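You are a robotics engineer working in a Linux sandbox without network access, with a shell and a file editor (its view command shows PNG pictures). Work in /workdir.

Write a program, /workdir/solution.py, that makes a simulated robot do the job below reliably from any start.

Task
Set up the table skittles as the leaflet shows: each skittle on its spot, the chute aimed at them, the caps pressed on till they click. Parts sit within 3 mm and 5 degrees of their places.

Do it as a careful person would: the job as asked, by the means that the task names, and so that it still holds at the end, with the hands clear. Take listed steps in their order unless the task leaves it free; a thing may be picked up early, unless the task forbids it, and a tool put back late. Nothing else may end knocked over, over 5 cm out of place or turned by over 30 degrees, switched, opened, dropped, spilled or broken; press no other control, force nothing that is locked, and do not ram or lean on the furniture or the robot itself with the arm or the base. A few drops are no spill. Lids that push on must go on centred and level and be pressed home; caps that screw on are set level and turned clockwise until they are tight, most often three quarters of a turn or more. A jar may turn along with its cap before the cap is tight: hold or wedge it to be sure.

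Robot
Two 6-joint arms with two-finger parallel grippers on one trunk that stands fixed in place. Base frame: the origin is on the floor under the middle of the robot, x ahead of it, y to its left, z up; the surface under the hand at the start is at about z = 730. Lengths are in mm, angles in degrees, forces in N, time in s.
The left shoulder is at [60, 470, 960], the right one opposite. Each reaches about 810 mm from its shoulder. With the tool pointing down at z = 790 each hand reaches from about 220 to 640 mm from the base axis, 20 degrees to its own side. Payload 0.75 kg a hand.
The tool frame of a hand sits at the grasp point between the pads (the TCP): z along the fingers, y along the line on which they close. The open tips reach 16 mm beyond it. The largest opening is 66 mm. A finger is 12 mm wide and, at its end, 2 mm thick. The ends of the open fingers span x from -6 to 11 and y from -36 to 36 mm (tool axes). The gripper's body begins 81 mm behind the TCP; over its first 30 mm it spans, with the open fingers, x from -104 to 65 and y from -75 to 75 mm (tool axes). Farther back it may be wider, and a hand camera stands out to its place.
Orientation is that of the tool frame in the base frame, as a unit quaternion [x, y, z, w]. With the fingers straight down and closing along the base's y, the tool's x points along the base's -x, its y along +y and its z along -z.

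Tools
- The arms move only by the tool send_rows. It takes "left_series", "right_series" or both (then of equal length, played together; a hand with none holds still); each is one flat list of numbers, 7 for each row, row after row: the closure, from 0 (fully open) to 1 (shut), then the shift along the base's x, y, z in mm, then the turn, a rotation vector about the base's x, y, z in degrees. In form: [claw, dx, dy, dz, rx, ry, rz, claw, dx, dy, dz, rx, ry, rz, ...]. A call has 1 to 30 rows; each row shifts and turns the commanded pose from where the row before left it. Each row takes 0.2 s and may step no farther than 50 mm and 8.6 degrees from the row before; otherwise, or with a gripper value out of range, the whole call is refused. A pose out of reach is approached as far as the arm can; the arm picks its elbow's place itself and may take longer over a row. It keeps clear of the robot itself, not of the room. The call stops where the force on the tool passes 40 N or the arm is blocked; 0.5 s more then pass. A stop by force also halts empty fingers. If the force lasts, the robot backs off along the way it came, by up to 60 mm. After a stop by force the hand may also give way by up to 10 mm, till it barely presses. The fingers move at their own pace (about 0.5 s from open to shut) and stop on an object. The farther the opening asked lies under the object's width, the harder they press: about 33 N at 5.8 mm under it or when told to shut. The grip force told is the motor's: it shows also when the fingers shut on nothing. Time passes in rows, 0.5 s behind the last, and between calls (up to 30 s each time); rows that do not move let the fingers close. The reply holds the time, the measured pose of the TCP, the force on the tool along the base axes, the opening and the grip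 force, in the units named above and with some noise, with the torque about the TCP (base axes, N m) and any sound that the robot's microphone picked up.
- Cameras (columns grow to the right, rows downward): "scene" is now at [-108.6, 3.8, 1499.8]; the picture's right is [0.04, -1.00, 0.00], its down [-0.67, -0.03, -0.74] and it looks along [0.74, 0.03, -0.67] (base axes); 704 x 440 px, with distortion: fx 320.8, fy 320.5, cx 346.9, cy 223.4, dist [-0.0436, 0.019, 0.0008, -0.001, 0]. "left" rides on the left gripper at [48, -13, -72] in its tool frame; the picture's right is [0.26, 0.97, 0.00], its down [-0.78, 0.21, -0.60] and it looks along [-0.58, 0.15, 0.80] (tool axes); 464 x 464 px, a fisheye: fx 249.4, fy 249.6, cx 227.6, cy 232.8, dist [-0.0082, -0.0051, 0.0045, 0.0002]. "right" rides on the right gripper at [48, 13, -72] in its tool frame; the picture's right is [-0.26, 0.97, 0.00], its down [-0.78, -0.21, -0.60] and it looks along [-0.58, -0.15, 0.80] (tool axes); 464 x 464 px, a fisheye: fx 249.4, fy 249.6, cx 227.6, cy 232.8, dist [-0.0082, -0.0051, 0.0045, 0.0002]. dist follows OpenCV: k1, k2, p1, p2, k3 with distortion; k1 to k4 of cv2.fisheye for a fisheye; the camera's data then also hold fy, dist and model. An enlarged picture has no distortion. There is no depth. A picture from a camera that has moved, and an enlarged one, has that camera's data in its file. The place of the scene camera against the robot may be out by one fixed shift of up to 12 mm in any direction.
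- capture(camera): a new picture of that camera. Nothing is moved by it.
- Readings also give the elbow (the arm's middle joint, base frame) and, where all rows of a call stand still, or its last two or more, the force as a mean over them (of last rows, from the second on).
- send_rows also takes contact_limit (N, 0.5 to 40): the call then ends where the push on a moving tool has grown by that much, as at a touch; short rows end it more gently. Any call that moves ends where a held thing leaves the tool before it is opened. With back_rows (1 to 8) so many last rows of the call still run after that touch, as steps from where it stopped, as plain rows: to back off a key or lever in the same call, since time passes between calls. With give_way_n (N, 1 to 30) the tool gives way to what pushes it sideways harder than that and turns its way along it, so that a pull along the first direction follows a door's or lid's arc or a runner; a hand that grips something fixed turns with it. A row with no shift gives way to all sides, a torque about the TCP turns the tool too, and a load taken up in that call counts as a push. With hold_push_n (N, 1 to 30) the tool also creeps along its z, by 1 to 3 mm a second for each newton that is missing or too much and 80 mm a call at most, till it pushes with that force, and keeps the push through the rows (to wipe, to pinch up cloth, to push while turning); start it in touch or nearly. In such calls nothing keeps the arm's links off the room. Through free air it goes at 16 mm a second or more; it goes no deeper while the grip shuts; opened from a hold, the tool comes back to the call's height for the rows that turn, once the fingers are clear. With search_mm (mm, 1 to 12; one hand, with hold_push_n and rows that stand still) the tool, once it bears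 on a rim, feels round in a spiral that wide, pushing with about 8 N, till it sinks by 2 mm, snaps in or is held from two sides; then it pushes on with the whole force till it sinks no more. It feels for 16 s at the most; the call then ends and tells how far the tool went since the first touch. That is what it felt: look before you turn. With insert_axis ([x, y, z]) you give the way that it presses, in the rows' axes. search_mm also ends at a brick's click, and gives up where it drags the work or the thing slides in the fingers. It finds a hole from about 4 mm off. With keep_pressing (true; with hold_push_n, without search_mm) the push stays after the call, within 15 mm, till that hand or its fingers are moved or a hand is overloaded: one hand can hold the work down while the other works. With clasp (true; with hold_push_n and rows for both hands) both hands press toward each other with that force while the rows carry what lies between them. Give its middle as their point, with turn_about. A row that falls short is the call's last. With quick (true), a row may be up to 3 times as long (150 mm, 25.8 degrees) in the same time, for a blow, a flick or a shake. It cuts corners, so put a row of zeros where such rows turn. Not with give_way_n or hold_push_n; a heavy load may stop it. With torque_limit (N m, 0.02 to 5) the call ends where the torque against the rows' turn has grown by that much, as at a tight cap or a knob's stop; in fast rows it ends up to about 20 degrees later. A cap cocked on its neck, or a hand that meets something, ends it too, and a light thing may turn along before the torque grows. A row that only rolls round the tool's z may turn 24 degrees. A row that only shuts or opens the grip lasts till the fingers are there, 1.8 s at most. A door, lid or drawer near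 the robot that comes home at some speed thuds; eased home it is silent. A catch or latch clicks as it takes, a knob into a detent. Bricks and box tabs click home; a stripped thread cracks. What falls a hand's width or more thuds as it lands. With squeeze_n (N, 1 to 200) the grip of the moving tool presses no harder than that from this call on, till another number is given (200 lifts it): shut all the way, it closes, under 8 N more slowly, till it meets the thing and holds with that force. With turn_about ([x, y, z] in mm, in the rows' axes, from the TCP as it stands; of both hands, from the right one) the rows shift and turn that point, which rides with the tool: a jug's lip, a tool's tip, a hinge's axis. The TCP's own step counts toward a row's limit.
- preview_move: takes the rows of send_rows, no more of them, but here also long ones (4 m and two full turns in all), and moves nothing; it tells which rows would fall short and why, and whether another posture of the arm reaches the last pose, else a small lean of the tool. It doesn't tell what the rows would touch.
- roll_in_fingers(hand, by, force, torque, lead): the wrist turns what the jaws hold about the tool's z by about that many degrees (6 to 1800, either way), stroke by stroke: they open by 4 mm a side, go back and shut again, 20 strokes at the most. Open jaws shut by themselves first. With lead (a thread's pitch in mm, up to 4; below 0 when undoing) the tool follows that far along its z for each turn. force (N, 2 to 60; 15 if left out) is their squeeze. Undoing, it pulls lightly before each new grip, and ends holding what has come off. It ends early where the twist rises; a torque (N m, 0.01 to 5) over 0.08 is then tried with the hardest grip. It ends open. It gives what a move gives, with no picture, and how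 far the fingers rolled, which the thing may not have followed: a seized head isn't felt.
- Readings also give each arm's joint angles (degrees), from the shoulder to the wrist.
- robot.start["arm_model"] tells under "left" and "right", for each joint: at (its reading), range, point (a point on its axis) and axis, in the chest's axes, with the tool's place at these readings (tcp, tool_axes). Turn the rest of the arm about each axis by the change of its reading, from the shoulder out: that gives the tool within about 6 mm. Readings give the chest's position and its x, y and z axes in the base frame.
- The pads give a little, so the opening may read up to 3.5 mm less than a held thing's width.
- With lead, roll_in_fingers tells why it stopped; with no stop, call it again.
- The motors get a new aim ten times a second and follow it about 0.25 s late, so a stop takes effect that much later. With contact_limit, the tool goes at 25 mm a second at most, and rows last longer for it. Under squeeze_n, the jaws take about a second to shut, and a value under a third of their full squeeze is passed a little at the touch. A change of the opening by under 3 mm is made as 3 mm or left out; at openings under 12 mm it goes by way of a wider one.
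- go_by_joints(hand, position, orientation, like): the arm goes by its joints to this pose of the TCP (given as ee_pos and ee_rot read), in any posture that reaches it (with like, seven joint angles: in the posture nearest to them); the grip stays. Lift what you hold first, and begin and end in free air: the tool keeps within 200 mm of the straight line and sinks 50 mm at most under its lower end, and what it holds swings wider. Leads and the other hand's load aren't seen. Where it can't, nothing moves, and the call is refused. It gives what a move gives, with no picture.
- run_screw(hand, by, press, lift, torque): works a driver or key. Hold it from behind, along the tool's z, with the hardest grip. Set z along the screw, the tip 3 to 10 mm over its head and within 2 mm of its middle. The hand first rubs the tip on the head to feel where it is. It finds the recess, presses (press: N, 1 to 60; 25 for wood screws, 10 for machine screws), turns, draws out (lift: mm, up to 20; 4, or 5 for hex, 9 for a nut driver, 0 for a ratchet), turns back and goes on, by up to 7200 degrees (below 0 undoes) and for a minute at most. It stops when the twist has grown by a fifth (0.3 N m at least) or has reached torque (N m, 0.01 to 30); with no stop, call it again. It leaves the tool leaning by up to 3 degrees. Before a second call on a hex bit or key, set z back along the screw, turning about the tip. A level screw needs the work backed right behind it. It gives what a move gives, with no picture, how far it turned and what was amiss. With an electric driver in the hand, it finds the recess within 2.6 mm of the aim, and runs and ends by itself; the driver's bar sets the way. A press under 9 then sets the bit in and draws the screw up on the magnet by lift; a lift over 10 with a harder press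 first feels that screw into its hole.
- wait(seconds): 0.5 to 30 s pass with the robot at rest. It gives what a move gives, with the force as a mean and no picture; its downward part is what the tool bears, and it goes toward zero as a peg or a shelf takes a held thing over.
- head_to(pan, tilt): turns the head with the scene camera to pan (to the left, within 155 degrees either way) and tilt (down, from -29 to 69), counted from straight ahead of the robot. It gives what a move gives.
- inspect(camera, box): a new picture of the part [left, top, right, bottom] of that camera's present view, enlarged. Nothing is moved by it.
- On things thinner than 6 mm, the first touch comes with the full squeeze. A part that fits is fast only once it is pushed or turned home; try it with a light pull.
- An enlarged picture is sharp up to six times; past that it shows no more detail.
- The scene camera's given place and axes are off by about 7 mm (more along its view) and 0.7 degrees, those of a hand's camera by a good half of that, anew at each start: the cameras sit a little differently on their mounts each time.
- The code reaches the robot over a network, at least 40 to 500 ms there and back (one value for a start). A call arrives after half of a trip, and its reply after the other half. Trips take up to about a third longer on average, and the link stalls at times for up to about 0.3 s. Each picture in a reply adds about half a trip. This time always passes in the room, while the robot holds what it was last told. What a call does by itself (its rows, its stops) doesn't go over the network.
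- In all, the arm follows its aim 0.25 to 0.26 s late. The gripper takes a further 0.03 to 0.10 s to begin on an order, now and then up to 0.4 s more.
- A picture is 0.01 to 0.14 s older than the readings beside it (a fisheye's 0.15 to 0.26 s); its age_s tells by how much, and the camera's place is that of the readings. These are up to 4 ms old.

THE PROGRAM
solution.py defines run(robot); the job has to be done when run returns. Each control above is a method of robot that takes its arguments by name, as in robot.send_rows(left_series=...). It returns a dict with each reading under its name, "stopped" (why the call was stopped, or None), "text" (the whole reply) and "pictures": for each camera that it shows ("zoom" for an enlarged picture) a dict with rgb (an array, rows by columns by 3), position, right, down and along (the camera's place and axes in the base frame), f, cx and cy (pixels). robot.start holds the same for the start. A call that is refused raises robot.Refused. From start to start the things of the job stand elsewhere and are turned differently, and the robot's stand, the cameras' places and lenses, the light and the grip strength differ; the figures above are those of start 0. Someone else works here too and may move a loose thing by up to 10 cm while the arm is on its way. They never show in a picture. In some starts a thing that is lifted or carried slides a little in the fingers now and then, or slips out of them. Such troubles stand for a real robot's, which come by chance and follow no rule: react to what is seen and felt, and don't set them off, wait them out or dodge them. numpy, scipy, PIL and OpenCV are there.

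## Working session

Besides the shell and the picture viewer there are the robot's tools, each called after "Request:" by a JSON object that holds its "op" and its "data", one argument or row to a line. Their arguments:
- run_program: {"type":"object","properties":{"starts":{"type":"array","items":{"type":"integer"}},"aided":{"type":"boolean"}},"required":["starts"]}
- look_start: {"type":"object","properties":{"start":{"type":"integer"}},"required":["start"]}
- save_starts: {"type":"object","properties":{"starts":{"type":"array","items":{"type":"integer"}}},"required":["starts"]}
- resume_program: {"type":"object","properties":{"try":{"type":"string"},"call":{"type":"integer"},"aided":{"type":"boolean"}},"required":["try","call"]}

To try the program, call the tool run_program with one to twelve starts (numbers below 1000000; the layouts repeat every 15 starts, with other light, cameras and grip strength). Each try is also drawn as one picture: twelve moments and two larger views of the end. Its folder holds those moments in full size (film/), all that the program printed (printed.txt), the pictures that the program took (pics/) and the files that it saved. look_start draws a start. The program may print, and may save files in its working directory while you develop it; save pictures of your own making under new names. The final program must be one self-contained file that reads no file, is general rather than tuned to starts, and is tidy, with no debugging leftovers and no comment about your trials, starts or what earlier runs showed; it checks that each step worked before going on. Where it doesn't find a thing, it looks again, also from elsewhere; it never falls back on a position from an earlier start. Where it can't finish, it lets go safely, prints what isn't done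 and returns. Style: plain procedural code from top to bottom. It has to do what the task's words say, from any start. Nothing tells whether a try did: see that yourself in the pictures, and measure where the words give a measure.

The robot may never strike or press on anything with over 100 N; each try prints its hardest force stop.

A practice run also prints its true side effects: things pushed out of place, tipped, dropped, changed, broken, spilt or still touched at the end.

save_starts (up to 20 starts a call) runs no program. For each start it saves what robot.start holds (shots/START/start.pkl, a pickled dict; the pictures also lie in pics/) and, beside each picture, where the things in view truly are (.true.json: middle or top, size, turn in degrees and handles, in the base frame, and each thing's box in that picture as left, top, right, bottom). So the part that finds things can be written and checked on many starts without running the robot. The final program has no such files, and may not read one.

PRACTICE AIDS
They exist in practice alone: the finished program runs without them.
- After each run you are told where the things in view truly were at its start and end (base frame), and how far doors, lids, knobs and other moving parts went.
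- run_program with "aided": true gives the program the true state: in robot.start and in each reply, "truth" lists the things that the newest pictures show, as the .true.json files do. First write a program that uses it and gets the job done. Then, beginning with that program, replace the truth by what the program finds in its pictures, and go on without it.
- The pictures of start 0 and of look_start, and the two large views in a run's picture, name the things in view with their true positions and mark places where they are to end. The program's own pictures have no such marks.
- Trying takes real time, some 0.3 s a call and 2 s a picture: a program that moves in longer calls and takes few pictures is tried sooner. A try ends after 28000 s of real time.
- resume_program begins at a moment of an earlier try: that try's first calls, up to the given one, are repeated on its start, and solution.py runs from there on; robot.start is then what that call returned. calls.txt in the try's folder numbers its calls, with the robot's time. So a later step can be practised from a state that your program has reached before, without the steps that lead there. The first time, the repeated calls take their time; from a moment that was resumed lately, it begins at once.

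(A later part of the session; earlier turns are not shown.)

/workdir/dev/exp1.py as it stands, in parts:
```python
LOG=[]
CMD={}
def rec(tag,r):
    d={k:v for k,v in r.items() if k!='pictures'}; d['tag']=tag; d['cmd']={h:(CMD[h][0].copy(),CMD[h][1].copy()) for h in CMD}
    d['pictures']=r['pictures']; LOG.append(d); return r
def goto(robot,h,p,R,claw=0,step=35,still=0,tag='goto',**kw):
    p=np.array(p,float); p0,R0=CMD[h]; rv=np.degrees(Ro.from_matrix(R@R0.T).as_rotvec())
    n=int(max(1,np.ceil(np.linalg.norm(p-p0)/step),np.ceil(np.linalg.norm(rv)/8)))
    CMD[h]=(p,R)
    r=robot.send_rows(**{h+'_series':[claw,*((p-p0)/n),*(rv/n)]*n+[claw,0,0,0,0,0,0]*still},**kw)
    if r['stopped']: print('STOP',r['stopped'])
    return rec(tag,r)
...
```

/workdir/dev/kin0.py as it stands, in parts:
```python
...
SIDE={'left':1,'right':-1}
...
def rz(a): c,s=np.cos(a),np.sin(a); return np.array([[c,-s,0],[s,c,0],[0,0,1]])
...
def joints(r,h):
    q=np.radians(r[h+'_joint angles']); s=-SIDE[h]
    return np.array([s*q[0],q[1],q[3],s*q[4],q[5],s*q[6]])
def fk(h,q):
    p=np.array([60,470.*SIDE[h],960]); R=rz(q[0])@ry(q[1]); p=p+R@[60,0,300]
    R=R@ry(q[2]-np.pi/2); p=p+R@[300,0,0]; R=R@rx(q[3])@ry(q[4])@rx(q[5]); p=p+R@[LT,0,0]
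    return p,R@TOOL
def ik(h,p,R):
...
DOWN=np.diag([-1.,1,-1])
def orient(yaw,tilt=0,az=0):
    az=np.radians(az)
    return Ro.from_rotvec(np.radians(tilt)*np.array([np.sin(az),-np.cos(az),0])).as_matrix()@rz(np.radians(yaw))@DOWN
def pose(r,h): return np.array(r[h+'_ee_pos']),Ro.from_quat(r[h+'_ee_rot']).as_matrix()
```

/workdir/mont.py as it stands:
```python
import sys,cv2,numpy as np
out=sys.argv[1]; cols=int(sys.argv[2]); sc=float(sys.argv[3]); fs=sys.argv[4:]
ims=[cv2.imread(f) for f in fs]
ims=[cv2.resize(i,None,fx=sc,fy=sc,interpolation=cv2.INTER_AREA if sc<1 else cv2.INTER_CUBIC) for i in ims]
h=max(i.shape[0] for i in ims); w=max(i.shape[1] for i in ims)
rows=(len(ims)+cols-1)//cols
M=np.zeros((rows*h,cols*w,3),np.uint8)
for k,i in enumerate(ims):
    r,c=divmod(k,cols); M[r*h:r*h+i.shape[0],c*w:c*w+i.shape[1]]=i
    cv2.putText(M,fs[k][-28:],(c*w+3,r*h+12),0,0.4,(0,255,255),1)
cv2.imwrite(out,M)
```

View /workdir/v/a.png

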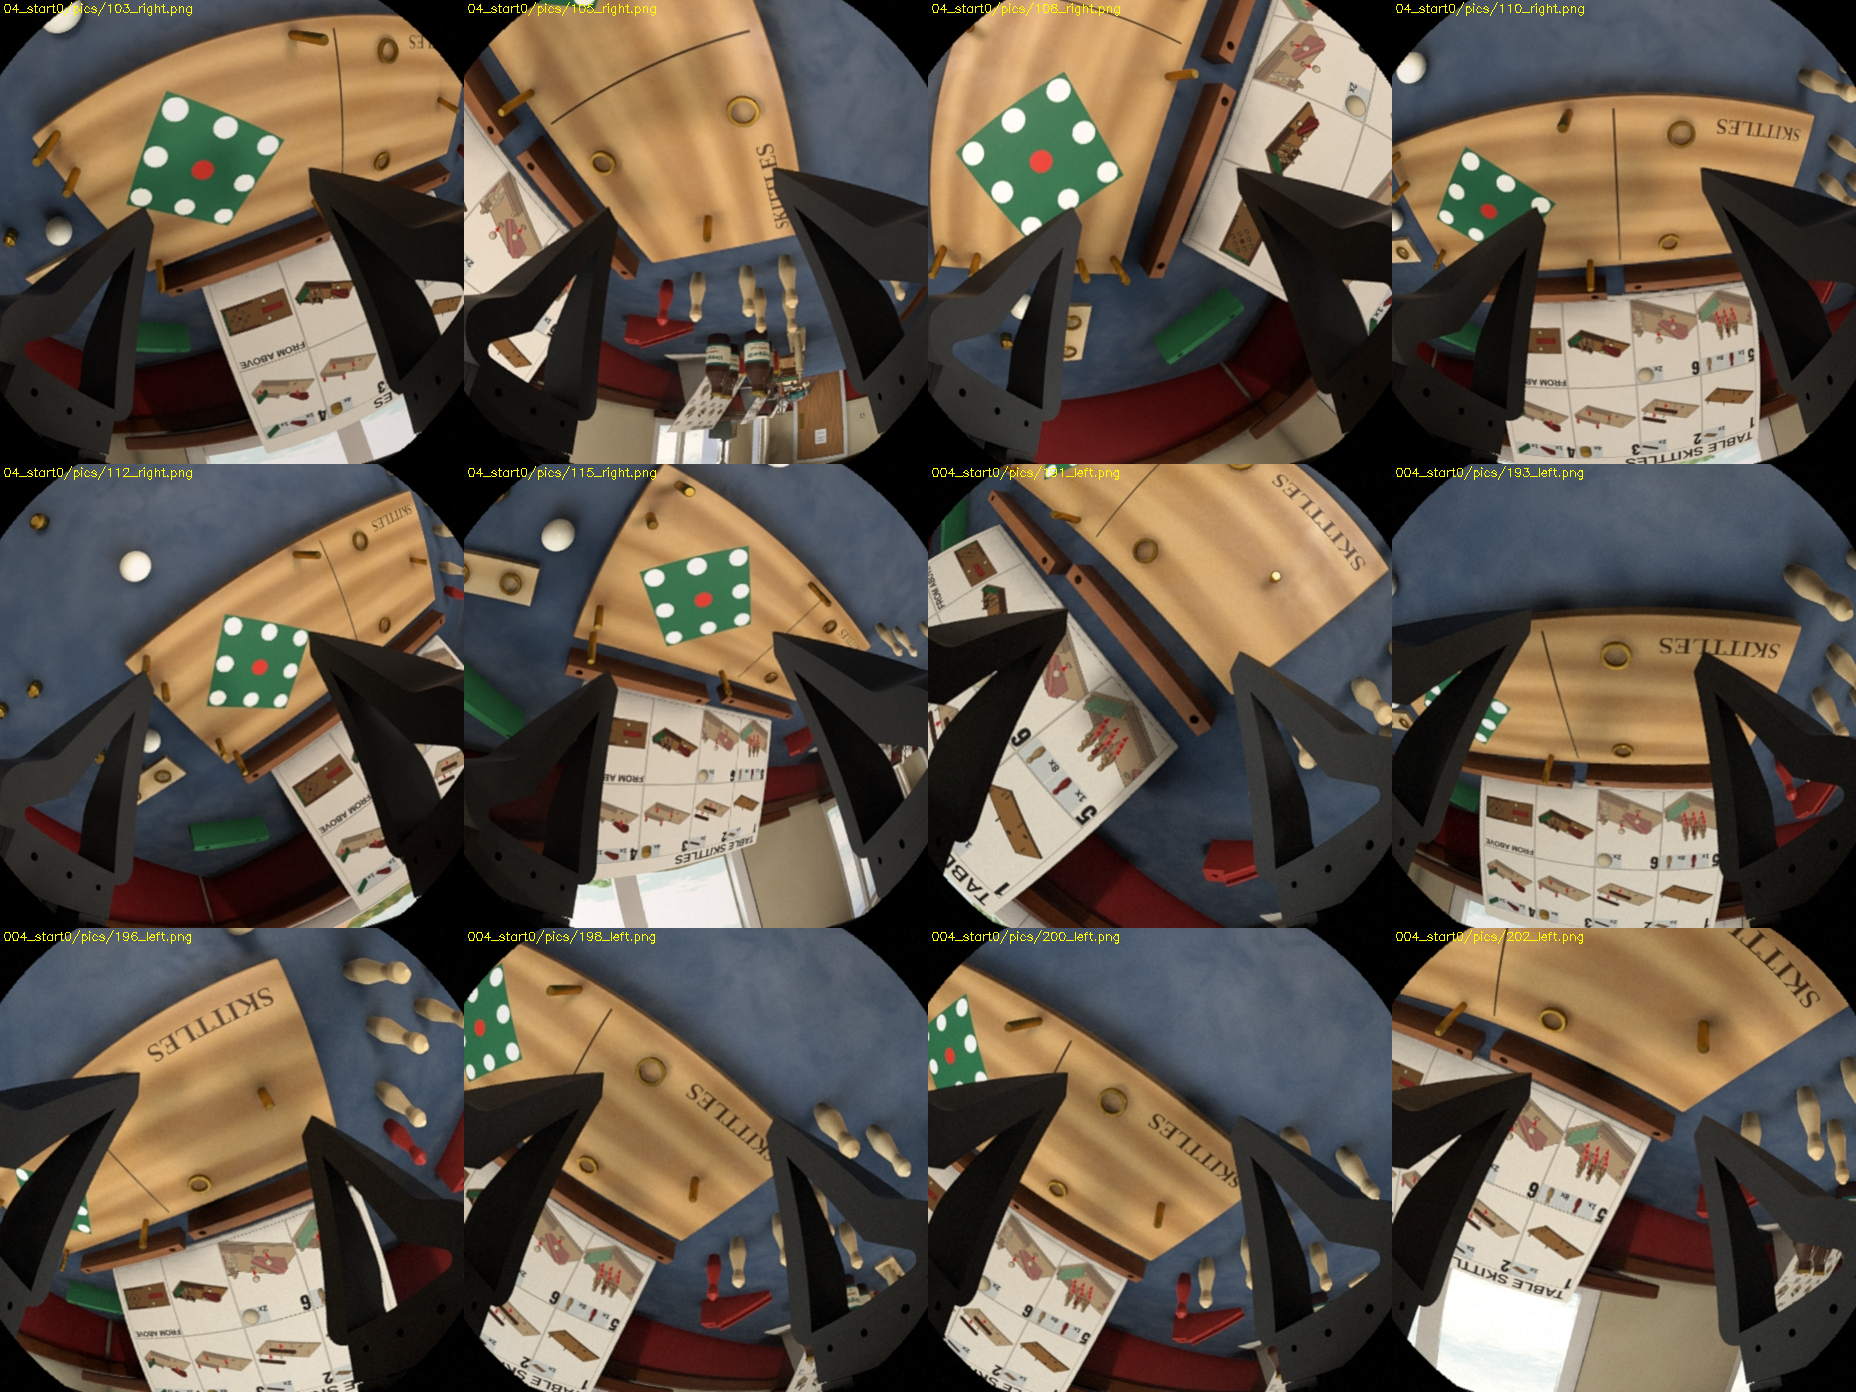

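```bash
cd /workdir; cat > dev/vis0.py <<'E'
import numpy as np, cv2
from scipy.spatial.transform import Rotation as Ro
def unit(v): return v/np.maximum(np.linalg.norm(v,axis=-1,keepdims=True),1e-9)
def frame(p=(0,0,0),R=np.eye(3)):
    T=np.eye(4); T[:3,:3]=R; T[:3,3]=p; return T
def inv(T): return frame(-T[:3,:3].T@T[:3,3],T[:3,:3].T)
def put(T,P): return P@T[:3,:3].T+T[:3,3]
def twist(d): return frame(d[:3],Ro.from_rotvec(d[3:]).as_matrix())
def untwist(T): return np.r_[T[:3,3],Ro.from_matrix(T[:3,:3]).as_rotvec()]
def view(pic):
    R=np.array([pic['right'],pic['down'],pic['along']]).T
    U,_,V=np.linalg.svd(R)
    return dict(T=frame(pic['position'],U@V),f=pic['f'],fy=pic.get('fy',pic['f']),cx=pic['cx'],cy=pic['cy'],dist=pic.get('dist'),model=pic.get('model'),rgb=pic['rgb'].astype('f4'))
def pixels(v,C):
    x,y,z=C[...,0],C[...,1],C[...,2]
    if v['model']=='fisheye':
        r=np.hypot(x,y)+1e-9; t=np.arctan2(r,z); k=v['dist']; t2=t*t
        s=t*(1+t2*(k[0]+t2*(k[1]+t2*(k[2]+t2*k[3]))))/r; x,y=x*s,y*s
    else:
        z=np.maximum(z,1e-3); x,y=x/z,y/z
        if v['model']=='radial':
            k=v['dist']; r2=np.minimum(x*x+y*y,4); s=1+r2*(k[0]+r2*(k[1]+r2*k[4]))
            x,y=x*s+2*k[2]*x*y+k[3]*(r2+2*x*x),y*s+k[2]*(r2+2*y*y)+2*k[3]*x*y
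    return np.stack([x*v['f']+v['cx'],y*v['fy']+v['cy']],-1)
def sample(im,uv):
    uv=uv.astype('f4'); s=uv.shape[:-1]; uv=uv.reshape(-1,s[-1],2)
    return cv2.remap(im,uv[...,0],uv[...,1],cv2.INTER_LINEAR,borderValue=0).reshape(s+im.shape[2:])
def chroma(c):
    l=np.log(c+6); return l[...,0]-l[...,1],l[...,2]-l[...,1],c.max(-1)
def sig(x): return 1/(1+np.exp(-np.clip(x,-20,20)))
def like(name,c):
    a,b,m=chroma(c)
    if name=='any': return 1-sig((0.25-np.hypot(a-.03,b+.03))/.04)*sig((85-m)/8)-0*m
    if name=='wood': return sig((a-b-.4)/.06)*sig((a-.05)/.04)*sig((.75-a)/.05)
    if name=='green': return sig((-a-.35)/.08)*sig((.1-b)/.05)
    if name=='white': return sig((.35-np.hypot(a,b))/.05)*sig((m-100)/10)
    if name=='red': return sig((a-.85)/.08)
    if name=='blue': return sig((b-a-.15)/.05)*sig((b-.05)/.04)
def line(a,b,out,step=6):
    a,b=np.array(a,float),np.array(b,float); n=max(2,int(np.linalg.norm(b-a)/step)); s=(np.arange(n)[:,None]+.5)/n
    return np.c_[a+s*(b-a),np.tile(unit(b-a),(n,1)),np.tile(out,(n,1))]
def circle(c,r,n):
    t=np.arange(n)*2*np.pi/n; o=np.c_[np.cos(t),np.sin(t),0*t]
    return np.c_[c+r*o,-o[:,1],o[:,0],0*t,o]
def match(v,T,E,ci,co,rng):
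    """T: object->camera"""
    P=put(T,E[:,:3]); t=E[:,3:6]@T[:3,:3].T; o=E[:,6:9]@T[:3,:3].T
    n=unit(np.cross(P,t)); n*=np.sign((n*o).sum(1,keepdims=True))
    d=np.linalg.norm(P,axis=1,keepdims=True); r=P/d; t=np.cross(n,r)
    s=np.arange(-rng-4,rng+5)
    uv=pixels(v,r[:,None,None]+(n[:,None,None]*s[:,None]+t[:,None,None]*np.array([-1.2,0,1.2])[:,None,None])/v['f'])
    c=sample(v['rgb'],uv).mean(1)
    g=np.linalg.norm(c[:,2:]-c[:,:-2],axis=-1)[:,2:-2]
    cin=(c[:,:-8]+c[:,1:-7])/2; cout=(c[:,8:]+c[:,7:-1])/2
    gm,g0,gp=g[:,:-2],g[:,1:-1],g[:,2:]
    w=(g0>=gm)&(g0>gp)
    w=w*np.clip(g0/(cin.max(-1)+cout.max(-1)+30)*8-.2,0,1)*like(ci,cin)*like(co,cout)*(cout.max(-1)>12)
    off=s[4:-4]+np.clip((gp-gm)/(2*(2*g0-gm-gp)+1e-6),-.5,.5)
    k=np.argsort(-w*np.exp(-.5*(off/rng)**2),1)[:,:3]
    return n,np.take_along_axis(off,k,1),np.take_along_axis(w,k,1)
G=dict(cx=116,pitch=40,spot=9.25,dia=71.6,lx=-14,lw=1,th=12,L=220,W=95)
def board_edges(cam,G=G):
    out=[]; z=0
    h=G['pitch']/2**.5; sp=[]
    for i in(-1,0,1):
        for j in(-1,0,1):
            E=circle([G['cx']+(i+j)*h,(i-j)*h,0],G['spot'],12)
            if i==j==0: out.append((E,'red','green'))
            else: sp.append(E)
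    out.append((np.vstack(sp),'white','green'))
    D=[np.array([G['cx']+G['dia']*a,G['dia']*b,0]) for a,b in[(1,0),(0,1),(-1,0),(0,-1)]]
    out.append((np.vstack([line(D[i-1],D[i],unit(D[i]+D[i-1]-[2*G['cx'],0,0])) for i in range(4)]),'green','wood'))
    C=[np.array([G['L']*a,G['W']*b,0.]) for a,b in[(1,1),(-1,1),(-1,-1),(1,-1)]]
    S=[]
    for i in range(4):
        o=unit(C[i]+C[i-1]); dz=np.array([0,0,-G['th']])*((cam-C[i])@o>0)
        S.append(line(C[i-1]+dz,C[i]+dz,o))
    out.append((np.vstack(S),'wood','blue'))
    return out
def fitcam(v,T0,G=G,sched=(40,25,12,6,3,3),sp=(15,.1),dbg=None):
    """T0: camera pose in board frame"""
    T=T0.copy()
    for rng in sched:
        Ti=inv(T); M=[(E[:,:3],)+match(v,Ti,E,ci,co,rng) for E,ci,co in board_edges(T[:3,3],G)]
        X,n,off,w=[np.concatenate(a) for a in zip(*M)]
        for sg in (rng*.6,rng*.4,rng*.25):
            P=put(inv(T),X); d=np.linalg.norm(P,axis=1)
            e=off-((n*P).sum(1)/d*v['f'])[:,None]
            k=w*np.exp(-.5*(e/sg)**2); W=k.sum(1); r=(k*e).sum(1)/(W+1e-9); W=W/(W+.2)
            J=-np.c_[n,np.cross(P,n)]*(v['f']/d)[:,None]
            Pi=np.diag([1/sp[0]**2]*3+[1/sp[1]**2]*3)
            H=(J.T*W)@J/(sg*1.5)**2
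            dx=np.linalg.solve(H+Pi,(J.T*W)@r/(sg*1.5)**2-Pi@untwist(inv(T0)@T))
            T=T@twist(dx)
    if dbg is not None:
        im=cv2.resize(v['rgb'][...,::-1].astype('u1'),None,fx=2,fy=2)
        for (x,y),ww in zip(pixels(v,put(inv(T),X))*2+.5,W):
            if abs(x)<3000 and abs(y)<3000: cv2.circle(im,(int(round(x)),int(round(y))),1,(0,255,0) if ww>.5 else (0,0,255),-1)
        cv2.imwrite(dbg,im)
    return T,W.sum(),np.sqrt((W*r*r).sum()/W.sum()),np.linalg.inv(H+Pi),(X,n,r,W)
E
cat > dev/t1.py <<'E'
import sys; sys.path.insert(0,'dev')
from kin0 import *; from vis0 import *
np.set_printoptions(suppress=True,linewidth=200)
L=pickle.load(open('runs/004_start0/log.pkl','rb'))
B=frame([525,-70,742],rz(-np.pi/2))
out=[]
for i,d in enumerate(L):
    if d['tag'] not in('cal',): continue
    h=list(d['pictures'])[0]; v=view(d['pictures'][h])
    T,n,rms,C,_=fitcam(v,inv(B)@v['T'],dbg=f'v/f{i}.png')
    Tw=B@T; q=joints(L[i-1],h)
    print(i,h,int(n),round(rms,2),np.sqrt(np.diag(C))[:3].round(1),(Tw[:3,3]-v['T'][:3,3]).round(1),np.degrees(Ro.from_matrix(Tw[:3,:3]@v['T'][:3,:3].T).as_rotvec()).round(1),np.degrees(q).round())
    out.append((i,h,q,v['T'],Tw,C,n))
pickle.dump(out,open('dev/cal0.pkl','wb'))
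E
time python3 dev/t1.py
```

```text
95 right 65 0.11 [1.4 1.5 0.8] [-6.2  2.5 -9.5] [ 2.3 -0.9 -3. ] [ 47.  61.  27.  -0.  82. -39.]
97 right 141 0.3 [1.1 1.  0.6] [-0.   0.7 -5.8] [ 2.1 -1.1 -3. ] [30. 34. 78.  2. 43. 80.]
99 right 108 0.16 [1.1 1.1 0.5] [ -3.7   3.9 -10.3] [ 1.9 -1.4 -3.2] [46. 44. 57. -0. 74. 30.]
101 right 161 0.25 [1.  1.  0.7] [ -1.1   2.1 -11.1] [ 0.9 -1.5 -3.2] [ 29.  16. 101.  16.  55.  34.]
103 right 174 0.23 [0.9 1.2 0.5] [-5.1  2.1 -9.1] [ 1. -1. -4.] [ 18.  20.  96.  22.  52. -45.]
105 right 175 0.24 [1.1 0.8 0.7] [ 1.2  1.1 -7.9] [ 1.1 -0.6 -3.5] [ 39.  18. 104.  20.  44.  65.]
107 right 211 0.2 [0.6 1.1 0.6] [ -3.5   2.5 -10.5] [ 1.7 -1.7 -3.4] [25. 23. 86. 11. 55.  5.]
109 right 140 0.19 [1.  1.6 0.5] [ -6.3   2.6 -11.2] [ 2.2 -1.1 -3.3] [ 48.  37.  65.   5.  73. -18.]
111 right 134 0.32 [1.6 1.3 0.6] [-2.3  2.  -8.4] [ 2.8 -0.8 -2.7] [ 29.   1. 123.  -1.  27. -36.]
113 right 118 0.34 [2.4 1.7 0.9] [ -2.1   1.6 -10.4] [ 3.6 -1.1 -2.2] [ 30.   4. 121. -24.  30.   5.]
115 right 162 0.22 [1.  1.6 0.4] [ -7.2   0.9 -11.4] [ 2.2 -1.3 -2.9] [ 44.  31.  72.   1.  72. -43.]
117 right 151 0.27 [1.5 1.  0.8] [ 2.1 -0.4 -7.2] [ 1.3 -0.2 -3.5] [25. 41. 61. 18. 63. 70.]
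119 right 132 0.14 [1.9 1.  1. ] [-3.5  3.1 -7.1] [ 2.9 -1.4 -2.2] [ 45.  58.  30. -16.  70.  63.]
121 right 101 0.26 [2.1 1.8 1.5] [-2.   1.4 -9.3] [ 1.5 -2.6 -2.9] [23. 32. 74. -6. 63. 61.]
123 right 147 0.3 [1.2 1.2 0.7] [-0.6  0.2 -8.6] [ 1.4 -1.9 -3.1] [26. 32. 78. -3. 61. 84.]
125 right 131 0.26 [0.8 1.8 0.4] [ -2.8   2.8 -10.3] [ 2.9 -0.4 -3. ] [ 47.  22. 100.  -4.  37.  -5.]
127 right 170 0.15 [1.  1.2 1. ] [-3.8  2.4 -9.2] [ 2.4 -2.  -2.5] [ 39.  49.  42. -11.  73.  45.]
129 right 147 0.34 [1.  1.  0.8] [ 1.1  0.8 -9. ] [ 1.  -1.2 -3.3] [23. 49. 50.  4. 73. 70.]
131 right 141 0.21 [0.9 0.8 0.6] [ -2.4   2.7 -11. ] [ 2.2 -2.4 -3. ] [24. 25. 95. -2. 38. 25.]
133 right 179 0.15 [1.  0.9 0.6] [-3.4  3.5 -8.6] [ 2.3 -1.3 -2.8] [44. 47. 46. -4. 71. 42.]
135 right 119 0.23 [1.9 1.7 0.7] [  1.2   3.8 -10. ] [ 1.4 -1.2 -3.3] [ 34.  14. 111.   2.  45.  41.]
137 right 146 0.3 [0.6 1.  0.4] [ -3.8   2.6 -11. ] [ 1.9 -1.9 -3. ] [36. 45. 59. -4. 70. 22.]
139 right 126 0.19 [0.6 1.3 0.3] [ -6.    2.8 -12.3] [ 2.8 -1.6 -2.5] [ 47.  45.  60. -11.  63.  -8.]
141 right 138 0.19 [0.7 1.  0.3] [ -4.    2.4 -11.3] [ 1.3 -1.2 -3.5] [ 33.  25.  96.  15.  54. -42.]
143 right 161 0.21 [0.9 0.9 0.4] [-2.8  3.2 -8.7] [ 1.2 -1.  -3.4] [36. 47. 50. 11. 74. 41.]
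145 right 119 0.23 [1.5 1.3 0.5] [-2.6  5.1 -7.1] [ 2.7 -0.4 -2.9] [54. 38. 68. -6. 54. 50.]
147 right 148 0.3 [0.5 0.9 0.3] [-3.   5.4 -8.6] [ 3.4 -0.3 -2.1] [ 44.  26. 104. -36.  24.  54.]
149 right 178 0.24 [1.  0.8 0.3] [ -7.8   1.1 -12.9] [ 1.7 -2.2 -3.1] [ 32.  52.  44.   1.  84. -41.]
151 right 33 0.7 [1.3 2.3 2.3] [17.6  2.7  4.2] [0.5 2.8 5.9] [ 22.  35.  73.  12.  48. -12.]
153 right 120 0.18 [0.9 0.9 0.3] [-3.2  4.2 -9.4] [ 2.3 -1.2 -3.1] [45. 39. 72. -0. 56. 30.]
156 left 148 0.24 [1.5 1.2 0.6] [ 6.2 -9.5 -6.7] [ 4.2 -5.8 -5.7] [-56.  35.  75.   7.  44. -17.]
158 left 89 0.16 [2.4 1.8 2. ] [  2.6 -11.5  -9.7] [ 6.1 -4.9 -3.9] [-33.  46.  53. -16.  58.  21.]
160 left 115 0.24 [2.4 2.  2.4] [ 3.3 -0.1 -9.7] [ 5.2 -4.8 -6.7] [-47.  19. 100.   6.  44. -66.]
162 left 96 0.26 [2.2 1.7 0.4] [  6.   -5.2 -13.8] [ 4.5 -5.8 -3. ] [-58.  52.  36.   4.  88. -40.]
164 left 64 0.16 [3.3 1.3 1.3] [  2.9  -4.3 -15.5] [ 5.6 -5.4 -5.4] [-48.  42.  66.  -6.  67. -51.]
166 left 111 0.3 [1.6 1.3 0.4] [ 7.6 -6.6 -7.6] [ 4.  -5.9 -4.6] [-60.  47.  54.  12.  69. -40.]
168 left 83 0.14 [2.1 2.9 3.1] [ -2.8  -6.1 -25.6] [ 6.9 -4.  -3.1] [-27.  54.  38. -28.  70. -53.]
170 left 67 0.24 [1.9 1.4 0.5] [  5.4  -3.3 -14.9] [ 4.5 -5.4 -5.1] [-52.  46.  59.  -4.  68. -38.]
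172 left 91 0.16 [0.9 2.  0.4] [  5.6  -7.5 -12.1] [ 5.  -5.2 -4. ] [-43.  50.  46.  -1.  83.  -6.]
174 left 96 0.18 [1.8 1.6 0.8] [ -1.5  -0.1 -18.4] [ 5.4 -5.4 -4.4] [-48.  48.  52.  -8.  76. -75.]
176 left 109 0.22 [1.5 1.6 0.7] [ -1.8  -0.  -19.3] [ 5.2 -5.5 -5.1] [-49.  43.  63. -11.  66. -72.]
178 left 50 0.07 [12.8  3.6 14.7] [ 1.4 -6.4 -3.1] [ 5.9 -4.4 -4.6] [-48.  46.  61.  24.  56. -80.]
180 left 43 0.11 [9.2 8.5 3.2] [  6.5  -0.4 -13.1] [ 6.3 -3.6 -3.7] [-36.  49.  46.  -1.  83. -54.]
182 left 64 0.17 [3.5 3.9 0.8] [  6.8  -4.4 -11.1] [ 4.7 -5.4 -5.2] [-48.  38.  68.   2.  61. -25.]
184 left 101 0.17 [1.3 1.2 0.6] [ -4.3  -0.5 -15.9] [ 5.5 -5.7 -3. ] [-48.  58.  31.   5.  69. -88.]
186 left 61 0.25 [1.2 2.3 2.5] [ -0.3 -14.3 -14.9] [ 4.3 -5.4 -4.7] [-48.  48.  58. -35.  61.  45.]
188 left 155 0.16 [1.5 1.4 0.6] [  6.7 -11.1  -8.9] [ 4.5 -5.3 -4.6] [-49.  41.  59.   5.  74.   7.]
190 left 111 0.21 [1.6 1.3 0.4] [  5.7  -5.2 -12.1] [ 4.9 -5.9 -4.9] [-53.  43.  57.   1.  64. -30.]
192 left 86 0.21 [2.3 1.7 1.9] [ -4.5  -1.  -16.2] [ 5.9 -5.  -6.5] [-43.  30.  87.  -8.  48. -74.]
194 left 53 0.19 [5.2 2.1 1.7] [  3.3  -3.6 -17.4] [ 5.1 -5.1 -5.1] [-45.  38.  68. -15.  63. -32.]
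196 left 75 0.17 [4.  1.2 1. ] [  6.1  -1.5 -12.5] [ 4.5 -5.4 -5.3] [-52.  38.  67.   5.  63. -47.]
198 left 127 0.2 [1.4 1.4 0.3] [  5.6  -6.7 -10.9] [ 4.1 -5.9 -3.1] [-52.  53.  37.   3.  88. -16.]
200 left 41 0.1 [12.7  4.7 14.3] [ -9.4  -5.5 -11.5] [ 7.5  2.8 -1.4] [-45.  44.  63.  27.  60. -99.]
202 left 55 0.16 [3.5 2.1 1.3] [  5.   -1.9 -15.8] [ 4.7 -5.4 -4.4] [-48.  43.  58.  -6.  72. -37.]
204 left 66 0.13 [3.  1.3 1.1] [ -5.5   1.1 -17.9] [ 5.7 -4.9 -4.8] [-42.  43.  60.  -5.  65. -86.]
206 left 23 0.88 [8.4 3.4 3.1] [ 5.  -6.2 -1.8] [ 5.9  5.7 -2.8] [-48.  65.  28.  26.  71.  -2.]
208 left 181 0.17 [1.2 1.1 0.7] [  2.4 -15.2 -13.2] [ 5.1 -5.4 -3.2] [-43.  53.  38. -18.  79.  29.]
210 left 101 0.24 [1.7 1.4 0.5] [ -1.1  -3.3 -24.7] [ 5.2 -5.6 -5. ] [-47.  41.  62. -27.  62. -42.]
212 left 191 0.23 [1.1 1.1 0.3] [  2.4 -14.5  -8.6] [ 4.6 -5.5 -3.7] [-49.  47.  48.  -3.  76.  24.]
214 left 124 0.15 [1.4 1.9 0.5] [  0.4  -4.3 -17.9] [ 5.6 -4.8 -6. ] [-35.  32.  82. -26.  45.  -8.]
real	0m6.929s
user	0m6.111s
sys	0m0.533s
```

```bash
cd /workdir; cat > dev/t2.py <<'E'
import sys; sys.path.insert(0,'dev')
from kin0 import *; from vis0 import *
from scipy.optimize import least_squares
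np.set_printoptions(suppress=True,linewidth=200)
D=pickle.load(open('dev/cal0.pkl','rb'))
for h in ['right','left']:
    S=[d for d in D if d[1]==h and d[6]>60]
    M=np.mean([untwist(inv(frame(*fk(h,d[2])))@d[3]) for d in S],0); M=twist(M)
    print(h,'mount',untwist(M).round(4),np.std([untwist(inv(frame(*fk(h,d[2]))@M)@d[3]) for d in S],0).round(4))
    Q=[]
    for d in S:
        T=d[3]@inv(M); Q.append(ik(h,T[:3,3],T[:3,:3]))
    for d,q in zip(S,Q):
        T=d[4]@inv(M); qt=ik(h,T[:3,3],T[:3,:3]); T0=d[3]@inv(M)
        if qt is not None and d[6]>110: print(np.degrees(q).round(),np.degrees(qt-q).round(1),(T[:3,3]-T0[:3,3]).round(1))
    def res(x,mode,raw=False):
        o=[]
        for d,q in zip(S,Q):
            dq=x[:6].copy()
            if mode>0:
                a1=q[1]+.197; a2=q[1]+q[2]; p,R=fk(h,q); w=np.hypot(*R[:2,2])
                dq+=x[12:18]*np.array([0,np.sin(a1)+.5*np.sin(a2),np.sin(a2),np.sin(q[3])*np.sin(q[4]),np.sin(a2+q[4]),0])
            T=twist(x[18:24]*(mode>1))@frame(*fk(h,q+dq))@twist(x[6:12])@M
            e=untwist(inv(d[4])@T)
            o.append(e*[1,1,1,57.3,57.3,57.3] if raw else np.linalg.cholesky(np.linalg.inv(d[5]+np.diag([.3**2]*3+[.002**2]*3))).T@e)
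        if raw: return np.array(o)
        return np.r_[np.concatenate(o),x[6:9]/4,x[9:12]/.01,x[12:18]/.05,x[18:21]/1,x[21:]/.005]
    for mode in (0,1,2):
        s=least_squares(res,np.zeros(24),args=(mode,),loss='soft_l1')
        x=s.x; print(mode,round(s.cost,1),np.degrees(x[:6]).round(2),x[6:9].round(1),np.degrees(x[9:18]).round(2),np.median(abs(res(x,mode,True)),0).round(2))
E
python3 dev/t2.py
```

```text
right mount [ 48.0377  13.2705 -73.2657  -0.4492  -0.583    1.7597] [0.3121 0.4218 0.3121 0.001  0.0008 0.0007]
[30. 35. 78.  2. 43. 80.] [ 0.1 -0.4  2.6 -0.2 -4.3  3.4] [-0.2  0.9 -6. ]
[ 28.  16. 101.  17.  55.  34.] [ 0.3 -0.3  2.8  0.5 -5.   2.1] [  0.7   0.7 -10. ]
[ 18.  20.  96.  22.  52. -45.] [ 0.2 -0.7  3.1  1.  -4.7  2.3] [-0.6 -0.6 -7.3]
[ 39.  18. 104.  20.  44.  65.] [ 0.2  0.1  1.9  0.7 -4.   2.3] [ 1.3  0.7 -7.8]
[25. 23. 86. 11. 55.  5.] [ 0.2 -1.   3.8  0.5 -5.6  2.5] [-0.7  0.5 -8.2]
[ 48.  37.  65.   5.  73. -18.] [ 0.3 -1.3  4.3  0.4 -5.6  3.1] [-2.4  3.1 -8.8]
[ 29.   1. 123.  -1.  27. -36.] [-0.2  0.2  1.8  1.2 -4.   2.1] [ 0.7  1.1 -5. ]
[ 30.   4. 121. -24.  31.   5.] [-0.5  0.1  2.2 -0.5 -4.7  4. ] [-0.4  1.4 -7.4]
[ 44.  31.  72.   1.  72. -43.] [ 0.3 -1.4  4.2  0.4 -5.4  3. ] [-3.   2.4 -8.9]
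[25. 41. 61. 18. 63. 70.] [-0.1 -0.6  2.9  0.8 -3.9  2.2] [ 1.5 -0.3 -7.4]
[ 45.  58.  29. -15.  70.  63.] [ 0.4 -3.6  8.9 -1.1 -7.3  5.3] [-3.1  2.7 -6.3]
[26. 32. 78. -3. 61. 84.] [ 0.1 -0.7  3.3 -0.3 -4.7  3.6] [-0.7  0.5 -8.8]
[ 47.  22. 100.  -3.  37.  -5.] [ 0.   0.2  2.1  0.4 -4.6  3.2] [ 0.   2.4 -7.5]
[ 39.  49.  42. -11.  73.  45.] [ 0.3 -2.9  7.4 -0.8 -6.9  4.5] [-2.6  1.7 -7.5]
[23. 49. 50.  4. 73. 70.] [ 0.  -0.9  3.7  0.1 -4.5  3. ] [ 0.6  0.4 -9. ]
[24. 25. 95. -2. 38. 25.] [ 0.3 -0.3  3.3 -1.  -6.   4.4] [-0.5  0.9 -8.2]
[44. 47. 46. -4. 71. 42.] [ 0.4 -2.   5.5 -0.4 -5.8  3.8] [-2.2  2.7 -7.3]
[ 34.  14. 111.   2.  45.  41.] [ 0.2  0.6  1.5 -0.  -4.   3.5] [ 1.9  2.4 -9.2]
[36. 45. 59. -4. 70. 22.] [ 0.2 -1.4  4.6 -0.2 -5.6  3.8] [-1.7  1.6 -9.1]
[ 47.  45.  60. -11.  63.  -9.] [ 0.4 -1.2  4.5 -0.7 -5.8  4.4] [-2.7  3.2 -8.9]
[ 33.  25.  96.  15.  54. -42.] [ 0.2 -0.   2.4  1.  -4.7  2.1] [ 0.6  1.9 -9.3]
[36. 47. 50. 11. 74. 41.] [ 0.3 -1.7  4.9  0.  -5.3  2.8] [-1.6  1.9 -7.9]
[54. 38. 67. -6. 54. 50.] [ 0.4 -0.4  2.5 -0.4 -4.2  4.2] [-1.8  4.3 -6.3]
[ 44.  26. 104. -36.  24.  54.] [ 0.3  0.6  1.4 -4.1 -3.5  8. ] [-2.4  4.6 -7.5]
[ 32.  52.  44.   1.  85. -41.] [ 0.2 -3.   7.9  0.3 -7.7  3.1] [ -2.7   1.7 -10.5]
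[45. 39. 71. -0. 56. 30.] [ 0.4 -0.6  3.1 -0.2 -5.   3.7] [-1.3  3.2 -7.6]
0 183.7 [ 0.1  -0.18  1.08  0.41 -2.05  3.19] [ 0.9 -0.9  4.4] [-0.12 -0.92  0.    0.    0.    0.    0.    0.    0.  ] [2.14 1.8  1.02 0.33 0.36 0.21]
1 152.5 [ 0.07 -0.69 -0.81  0.39 -2.55  3.14] [ 0.4 -0.1  7.8] [-0.07 -0.8   0.    0.   -0.23  2.88 -1.61  1.01  0.  ] [1.48 1.49 0.97 0.32 0.34 0.17]
2 48.3 [ 0.27  1.11 -0.91  0.33 -1.95  2.97] [-0.3  0.3  4.3] [ 0.14 -0.36 -0.    0.   -0.36  0.47 -0.37  0.27 -0.  ] [0.67 0.73 0.52 0.12 0.15 0.09]
left mount [ 47.8398 -13.3271 -71.8536  -0.5449  -0.4188   1.2634] [0.4953 0.4668 0.2895 0.0008 0.0008 0.0011]
[-56.  35.  75.   7.  44. -17.] [-1.7  3.  -4.1  6.4  1.2  2.4] [  6.  -12.8  -3.4]
[-47.  19. 100.   6.  44. -66.] [-1.5  1.7 -1.6  7.4  0.2  1.8] [ 9.8 -2.2 -3.2]
[-60.  47.  54.  13.  69. -40.] [-1.4  3.6 -5.5  6.6  1.9  2.6] [12.2 -8.4 -1.2]
[-49.  42.  59.   5.  74.   7.] [-2.2  3.6 -4.6  6.9  0.9  1.4] [10.1 -9.8 -7.1]
[-53.  43.  57.   1.  64. -30.] [-1.7  3.3 -4.4  7.2  1.4  2.2] [ 9.7 -5.8 -7.4]
[-52.  53.  36.   3.  88. -16.] [-1.8  4.3 -6.5  7.1  1.7  1.7] [11.6 -4.9 -6.5]
[-43.  53.  38. -18.  79.  29.] [ -2.7   6.6 -10.8   7.5   4.   -0.4] [  4.3 -11.5 -16.4]
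[-49.  48.  48.  -3.  76.  24.] [-2.6  4.3 -6.2  7.1  1.9  0.6] [  5.3 -11.5  -9.4]
[-35.  32.  82. -25.  45.  -8.] [-2.1  2.3 -2.   7.5 -0.6  1.2] [  2.   -5.  -15.8]
0 70.9 [-2.37  1.26 -0.75  7.03 -0.21  0.97] [-9.4  3.7  2.9] [-0.16 -0.24  0.    0.    0.    0.    0.    0.    0.  ] [0.93 0.68 1.12 0.26 0.12 0.18]
1 66.0 [-2.38  1.31  0.02  7.04 -0.18  0.97] [-9.2  3.8  3.5] [-0.09 -0.26  0.    0.   -0.06 -0.87 -0.19  0.48  0.  ] [1.11 0.71 1.11 0.26 0.12 0.15]
2 57.1 [-2.08  0.9  -0.36  6.9  -0.26  1.19] [-8.9  4.1  4.6] [ 0.05 -0.41  0.   -0.   -0.06  0.11 -0.44  0.62  0.  ] [0.93 0.78 0.69 0.22 0.16 0.14]
```

```bash
cd /workdir; cat > dev/t3.py <<'E'
import sys; sys.path.insert(0,'dev')
from kin0 import *; from vis0 import *
import json
np.set_printoptions(suppress=True,linewidth=200)
L=pickle.load(open('runs/004_start0/log.pkl','rb'))
D=pickle.load(open('dev/cal0.pkl','rb'))
B=frame([525,-70,742],rz(-np.pi/2))
V=[(view(L[d[0]]['pictures'][d[1]]),inv(B)@d[4]) for d in D if d[6]>120]
G=dict(G); keys=['cx','spot','dia','th','W','pitch']
for it in range(3):
    H=np.zeros((len(keys)+1,)*2); g=np.zeros(len(keys)+1); rm=[]
    for v,T in V:
        T,n,rms,C,(X,nn,r,W)=fitcam(v,T,G,sched=(5,3,3),sp=(100,1)); rm.append(rms)
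        P=put(inv(T),X); d=np.linalg.norm(P,axis=1)
        J=-np.c_[nn,np.cross(P,nn)]*(v['f']/d)[:,None]; K=[]
        for k in keys:
            G2=dict(G); G2[k]+=.001
            X2=np.vstack([e[0][:,:3] for e in board_edges(T[:3,3],G2)])
            K.append(((put(inv(T),X2)-P)*nn).sum(1)/d*v['f']/.001)
        u=P/d[:,None]; th=np.arccos(u[:,2]); rad=unit(u*u[:,2:]-[0,0,1])
        K.append((rad*nn).sum(1)*th*v['f'])
        K=np.array(K).T; s=np.sqrt(W)[:,None]
        K=K*s; J=J*s; K=K-J@np.linalg.lstsq(J,K,rcond=None)[0]
        H+=K.T@K; g+=K.T@(r*s[:,0])
    dx=np.linalg.solve(H,g)
    for k,x in zip(keys,dx): G[k]+=x
    print({k:round(float(G[k]),2) for k in keys},dx[-1],np.mean(rm),np.sqrt(np.diag(np.linalg.inv(H)))*.3)
# top view mosaic
S=4; X,Y=np.meshgrid(np.arange(-230,230,1/S),np.arange(105,-105,-1/S)); P=np.stack([X,Y,0*X],-1)
for n in ['009','010','011']:
    j=json.load(open(f'runs/003_start0/pics/{n}_zoom.json')); j['rgb']=cv2.imread(f'runs/003_start0/pics/{n}_zoom.png')[...,::-1]
    v=view(j); T,nn,rms,C,_=fitcam(v,inv(B)@v['T'],G,sched=(40,25,12,6,4,3),sp=(10,.02),dbg=f'v/s{n}.png'); print(n,nn,rms,(B@T)[:3,3]-v['T'][:3,3],np.degrees(untwist(inv(v['T'])@B@T)[3:]))
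E
python3 dev/t3.py
```

```text
{'cx': 115.91, 'spot': 9.22, 'dia': 71.97, 'th': 15.77, 'W': 94.58, 'pitch': 40.15} -0.0008307810183208644 0.22335479526921664 [0.04139354 0.00913388 0.02699722 0.14223573 0.02853883 0.01699475 0.00047179]
{'cx': 115.9, 'spot': 9.21, 'dia': 72.02, 'th': 16.17, 'W': 94.52, 'pitch': 40.18} -0.0006135104167658666 0.14973308053532622 [0.04047616 0.00913741 0.02651178 0.13866703 0.02774461 0.01682041 0.00046838]
{'cx': 115.9, 'spot': 9.21, 'dia': 72.03, 'th': 16.22, 'W': 94.51, 'pitch': 40.18} -0.0006023562855268508 0.14787125327632022 [0.04046696 0.00914155 0.02652104 0.13844057 0.02778898 0.01682732 0.00046939]
009 254.8498536606499 0.1658924192633684 [-6.73600559 -7.90712068 -2.74911095] [-0.21676085  0.43675828 -0.49720738]
010 98.59599198479988 0.10153436372888684 [-7.82514637 -4.2080584  -2.25318311] [-0.17100352  0.64271226 -0.54558409]
011 204.3615385494664 0.24596504885783518 [-6.81374663 -8.44203631 -5.64825523] [-0.09937551  0.42064895 -0.49459759]
```

```bash
cd /workdir; cat > dev/exp2.py <<'E'
def run(robot):
    for h in SIDE: CMD[h]=pose(robot.start,h)
    rec('start',robot.start)
    goto(robot,'left',[300,480,1050],DOWN)
    robot.head_to(pan=-5,tilt=50)
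    def szoom(P,half,tag):
        v=view(robot.capture(camera='scene')['pictures']['scene']) if not S else S[0]
        S[:]=[v]
        u=pixels(v,put(inv(v['T']),np.array(P,float)))
        rec(tag,robot.inspect(camera='scene',box=[int(u[0]-half*1.6),int(u[1]-half),int(u[0]+half*1.6),int(u[1]+half)]))
    def hz(h,P,half,tag):
        v=view(rec(tag+'raw',robot.capture(camera=h))['pictures'][h])
        u=pixels(v,put(inv(v['T']),np.array(P,float)))
        u=np.clip(u,half,463-half)
        r=rec(tag,robot.inspect(camera=h,box=[int(u[0]-half),int(u[1]-half),int(u[0]+half),int(u[1]+half)]))
        print(tag,r['text'],r['pictures']['zoom']['rgb'].shape,r['pictures']['zoom']['f'])
    S=[]
    h='right'
    for R in [orient(0,0),orient(90,0),orient(90,45,0),orient(0,45,0),orient(0,90,70),orient(90,90,70),orient(0,0)]:
        p=np.array([400,-120,950]); goto(robot,h,p,R)
        szoom(p-R[:,2]*70,70,'grip')
    for c in (0,.4,.7,1):
        r=goto(robot,h,[420,-180,830],orient(0,0),claw=c,still=4); print(r['right_opening'])
        hz(h,[420,-180,830],100,'fing')
        if c in(0,1): szoom([420,-180,860],40,'fing')
    def look(h,P,d,yaw,tilt,az,tag,half=70):
        R=orient(yaw,tilt,az); a=R@np.array([-.58,.15*SIDE[h],.8]); c=np.array(P)-a*d; p=c-R@[48,-13*SIDE[h],-72]
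        print(tag,p,ik(h,p,R) is not None)
        goto(robot,h,CMD[h][0]*[1,1,0]+[0,0,880],CMD[h][1]); goto(robot,h,p*[1,1,0]+[0,0,880],R); goto(robot,h,p,R,still=1); hz(h,P,half,tag)
    look(h,[441,-271,770],150,0,0,0,'pin',90)
    look(h,[441,-271,770],160,60,30,60,'pin',90)
    look(h,[463,0,748],150,30,25,40,'ring')
    look(h,[366,-390,740],150,0,0,0,'cap',90)
    look(h,[366,-390,740],160,0,30,0,'cap',90)
    look(h,[778,-389,760],250,0,35,0,'back',100)
    look(h,[663,-181,750],230,20,30,20,'rail',130)
    goto(robot,h,[330,-450,1050],DOWN)
    h='left'
    look(h,[287,284,766],200,0,0,0,'skit',80)
    look(h,[393,139,766],220,-45,30,-45,'skit',80)
    look(h,[733,377,766],270,0,30,0,'chute',100)
    look(h,[733,377,766],270,40,30,20,'chute',100)
    goto(robot,'left',[300,480,1050],DOWN)
    szoom([733,377,766],36,'chute'); szoom([650,550,830],70,'bottles')
    pickle.dump(LOG,open('log.pkl','wb'))
E
sed -n '1,/^def run/p' dev/exp1.py | head -n -1 > dev/move0.py
cat dev/kin0.py dev/vis0.py dev/move0.py dev/exp2.py > solution.py
```

```text
(no output)
```

Request:
{"op": "run_program", "data": {
  "starts": [0]
}}

```text
start 0: the program ran to its end; ended at 87 s after 90 calls; force stops 0; side effects: none; picture: runs/005_start0/film.png
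truly, at the start (base frame, mm): skittle board middle [525.0, -70.0, 759.0], turned -90.0 degrees; side rail middle [656.0, 55.0, 745.0], turned -92.0 degrees; side rail middle [663.0, -181.0, 745.0], turned -92.0 degrees; green back board middle [778.0, -389.0, 755.0], turned 44.0 degrees; red chute middle [733.0, 377.0, 762.0], turned 153.0 degrees; pale skittle middle [514.0, 222.0, 766.0], turned 55.0 degrees; pale skittle middle [459.0, 215.0, 766.0], turned 146.0 degrees; pale skittle middle [463.0, 317.0, 766.0], turned 124.0 degrees; pale skittle middle [585.0, 218.0, 766.0], turned -116.0 degrees; red skittle middle [638.0, 224.0, 766.0], turned -178.0 degrees; pale skittle middle [509.0, 290.0, 766.0], turned -72.0 degrees; pale skittle middle [362.0, 203.0, 766.0], turned 10.0 degrees; pale skittle middle [393.0, 139.0, 766.0], turned -105.0 degrees; pale skittle middle [287.0, 284.0, 766.0], turned -173.0 degrees; cream ball middle [518.0, -337.0, 744.0], turned -151.0 degrees; cream ball middle [366.0, -224.0, 744.0], turned -175.0 degrees
truly, at the end (base frame, mm): skittle board middle [525.0, -70.0, 759.0], turned -90.0 degrees; side rail middle [656.0, 55.0, 745.0], turned -92.0 degrees; side rail middle [663.0, -181.0, 745.0], turned -92.0 degrees; green back board middle [778.0, -389.0, 755.0], turned 44.0 degrees; red chute middle [733.0, 377.0, 762.0], turned 153.0 degrees; pale skittle middle [514.0, 222.0, 766.0], turned 55.0 degrees; pale skittle middle [459.0, 215.0, 766.0], turned 146.0 degrees; pale skittle middle [463.0, 317.0, 766.0], turned 124.0 degrees; pale skittle middle [585.0, 218.0, 766.0], turned -116.0 degrees; red skittle middle [638.0, 224.0, 766.0], turned -178.0 degrees; pale skittle middle [509.0, 290.0, 766.0], turned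 -72.0 degrees; pale skittle middle [362.0, 203.0, 766.0], turned 10.0 degrees; pale skittle middle [393.0, 139.0, 766.0], turned -105.0 degrees; pale skittle middle [287.0, 284.0, 766.0], turned -173.0 degrees; cream ball middle [518.0, -337.0, 744.0], turned -151.0 degrees; cream ball middle [366.0, -224.0, 744.0], turned -175.0 degrees
66.0
fing 2.04 times; it has an f, cx and cy of its own (464, 464, 3) 509.1
39.9
fing 2.04 times; it has an f, cx and cy of its own (464, 464, 3) 509.7
20.1
fing 2.04 times; it has an f, cx and cy of its own (464, 464, 3) 509.7
0.0
fing 2.05 times; it has an f, cx and cy of its own (464, 464, 3) 510.6
pin [ 402.  -261.5  818. ] True
pin 2.16 times; it has an f, cx and cy of its own (464, 464, 3) 538.6
pin [ 398.07475151 -323.34871131  796.09742261] True
pin 2.13 times; it has an f, cx and cy of its own (464, 464, 3) 531.2
ring [411.57347814 -22.09842866 775.96823735] True
ring 2.96 times; it has an f, cx and cy of its own (464, 464, 3) 738.1
cap [ 327.  -380.5  788. ] True
cap 2.14 times; it has an f, cx and cy of its own (464, 464, 3) 534.1
cap [ 299.20206191 -379.          766.09742261] True
cap 2.10 times; it has an f, cx and cy of its own (464, 464, 3) 523.0
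back [ 625.12446785 -364.5         809.21454734] True
back 1.78 times; it has an f, cx and cy of its own (464, 464, 3) 444.0
rail [ 533.52545817 -205.24505721  804.29484522] True
rail 1.18 times; it has an f, cx and cy of its own (464, 464, 3) 294.4
skit [219. 267. 854.] True
skit 2.67 times; it has an f, cx and cy of its own (464, 464, 3) 666.3
skit [293.34346587 210.37226288 816.26664199] True
skit 2.67 times; it has an f, cx and cy of its own (464, 464, 3) 665.2
chute [566.94964115 349.5        836.40765814] True
chute 2.04 times; it has an f, cx and cy of its own (464, 464, 3) 509.7
chute [611.48990885 265.74677622 844.38512581] True
chute 2.04 times; it has an f, cx and cy of its own (464, 464, 3) 510.0
```

```bash
cd /workdir; ls runs/005_start0/pics/*zoom.png | xargs -n1 basename | tr '\n' ' '; Z=($(ls runs/005_start0/pics/*zoom.png)); python3 mont.py v/a.png 3 0.9 ${Z[@]:0:7} ${Z[8]} ${Z[12]};  python3 mont.py v/b.png 4 1 ${Z[7]} ${Z[11]} ${Z[@]:13:10}
```

```text
005_zoom.png 007_zoom.png 009_zoom.png 012_zoom.png 014_zoom.png 017_zoom.png 020_zoom.png 023_zoom.png 024_zoom.png 027_zoom.png 031_zoom.png 034_zoom.png 035_zoom.png 041_zoom.png 046_zoom.png 052_zoom.png 058_zoom.png 064_zoom.png 070_zoom.png 076_zoom.png 083_zoom.png 089_zoom.png 094_zoom.png 100_zoom.png 103_zoom.png 104_zoom.png 
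```

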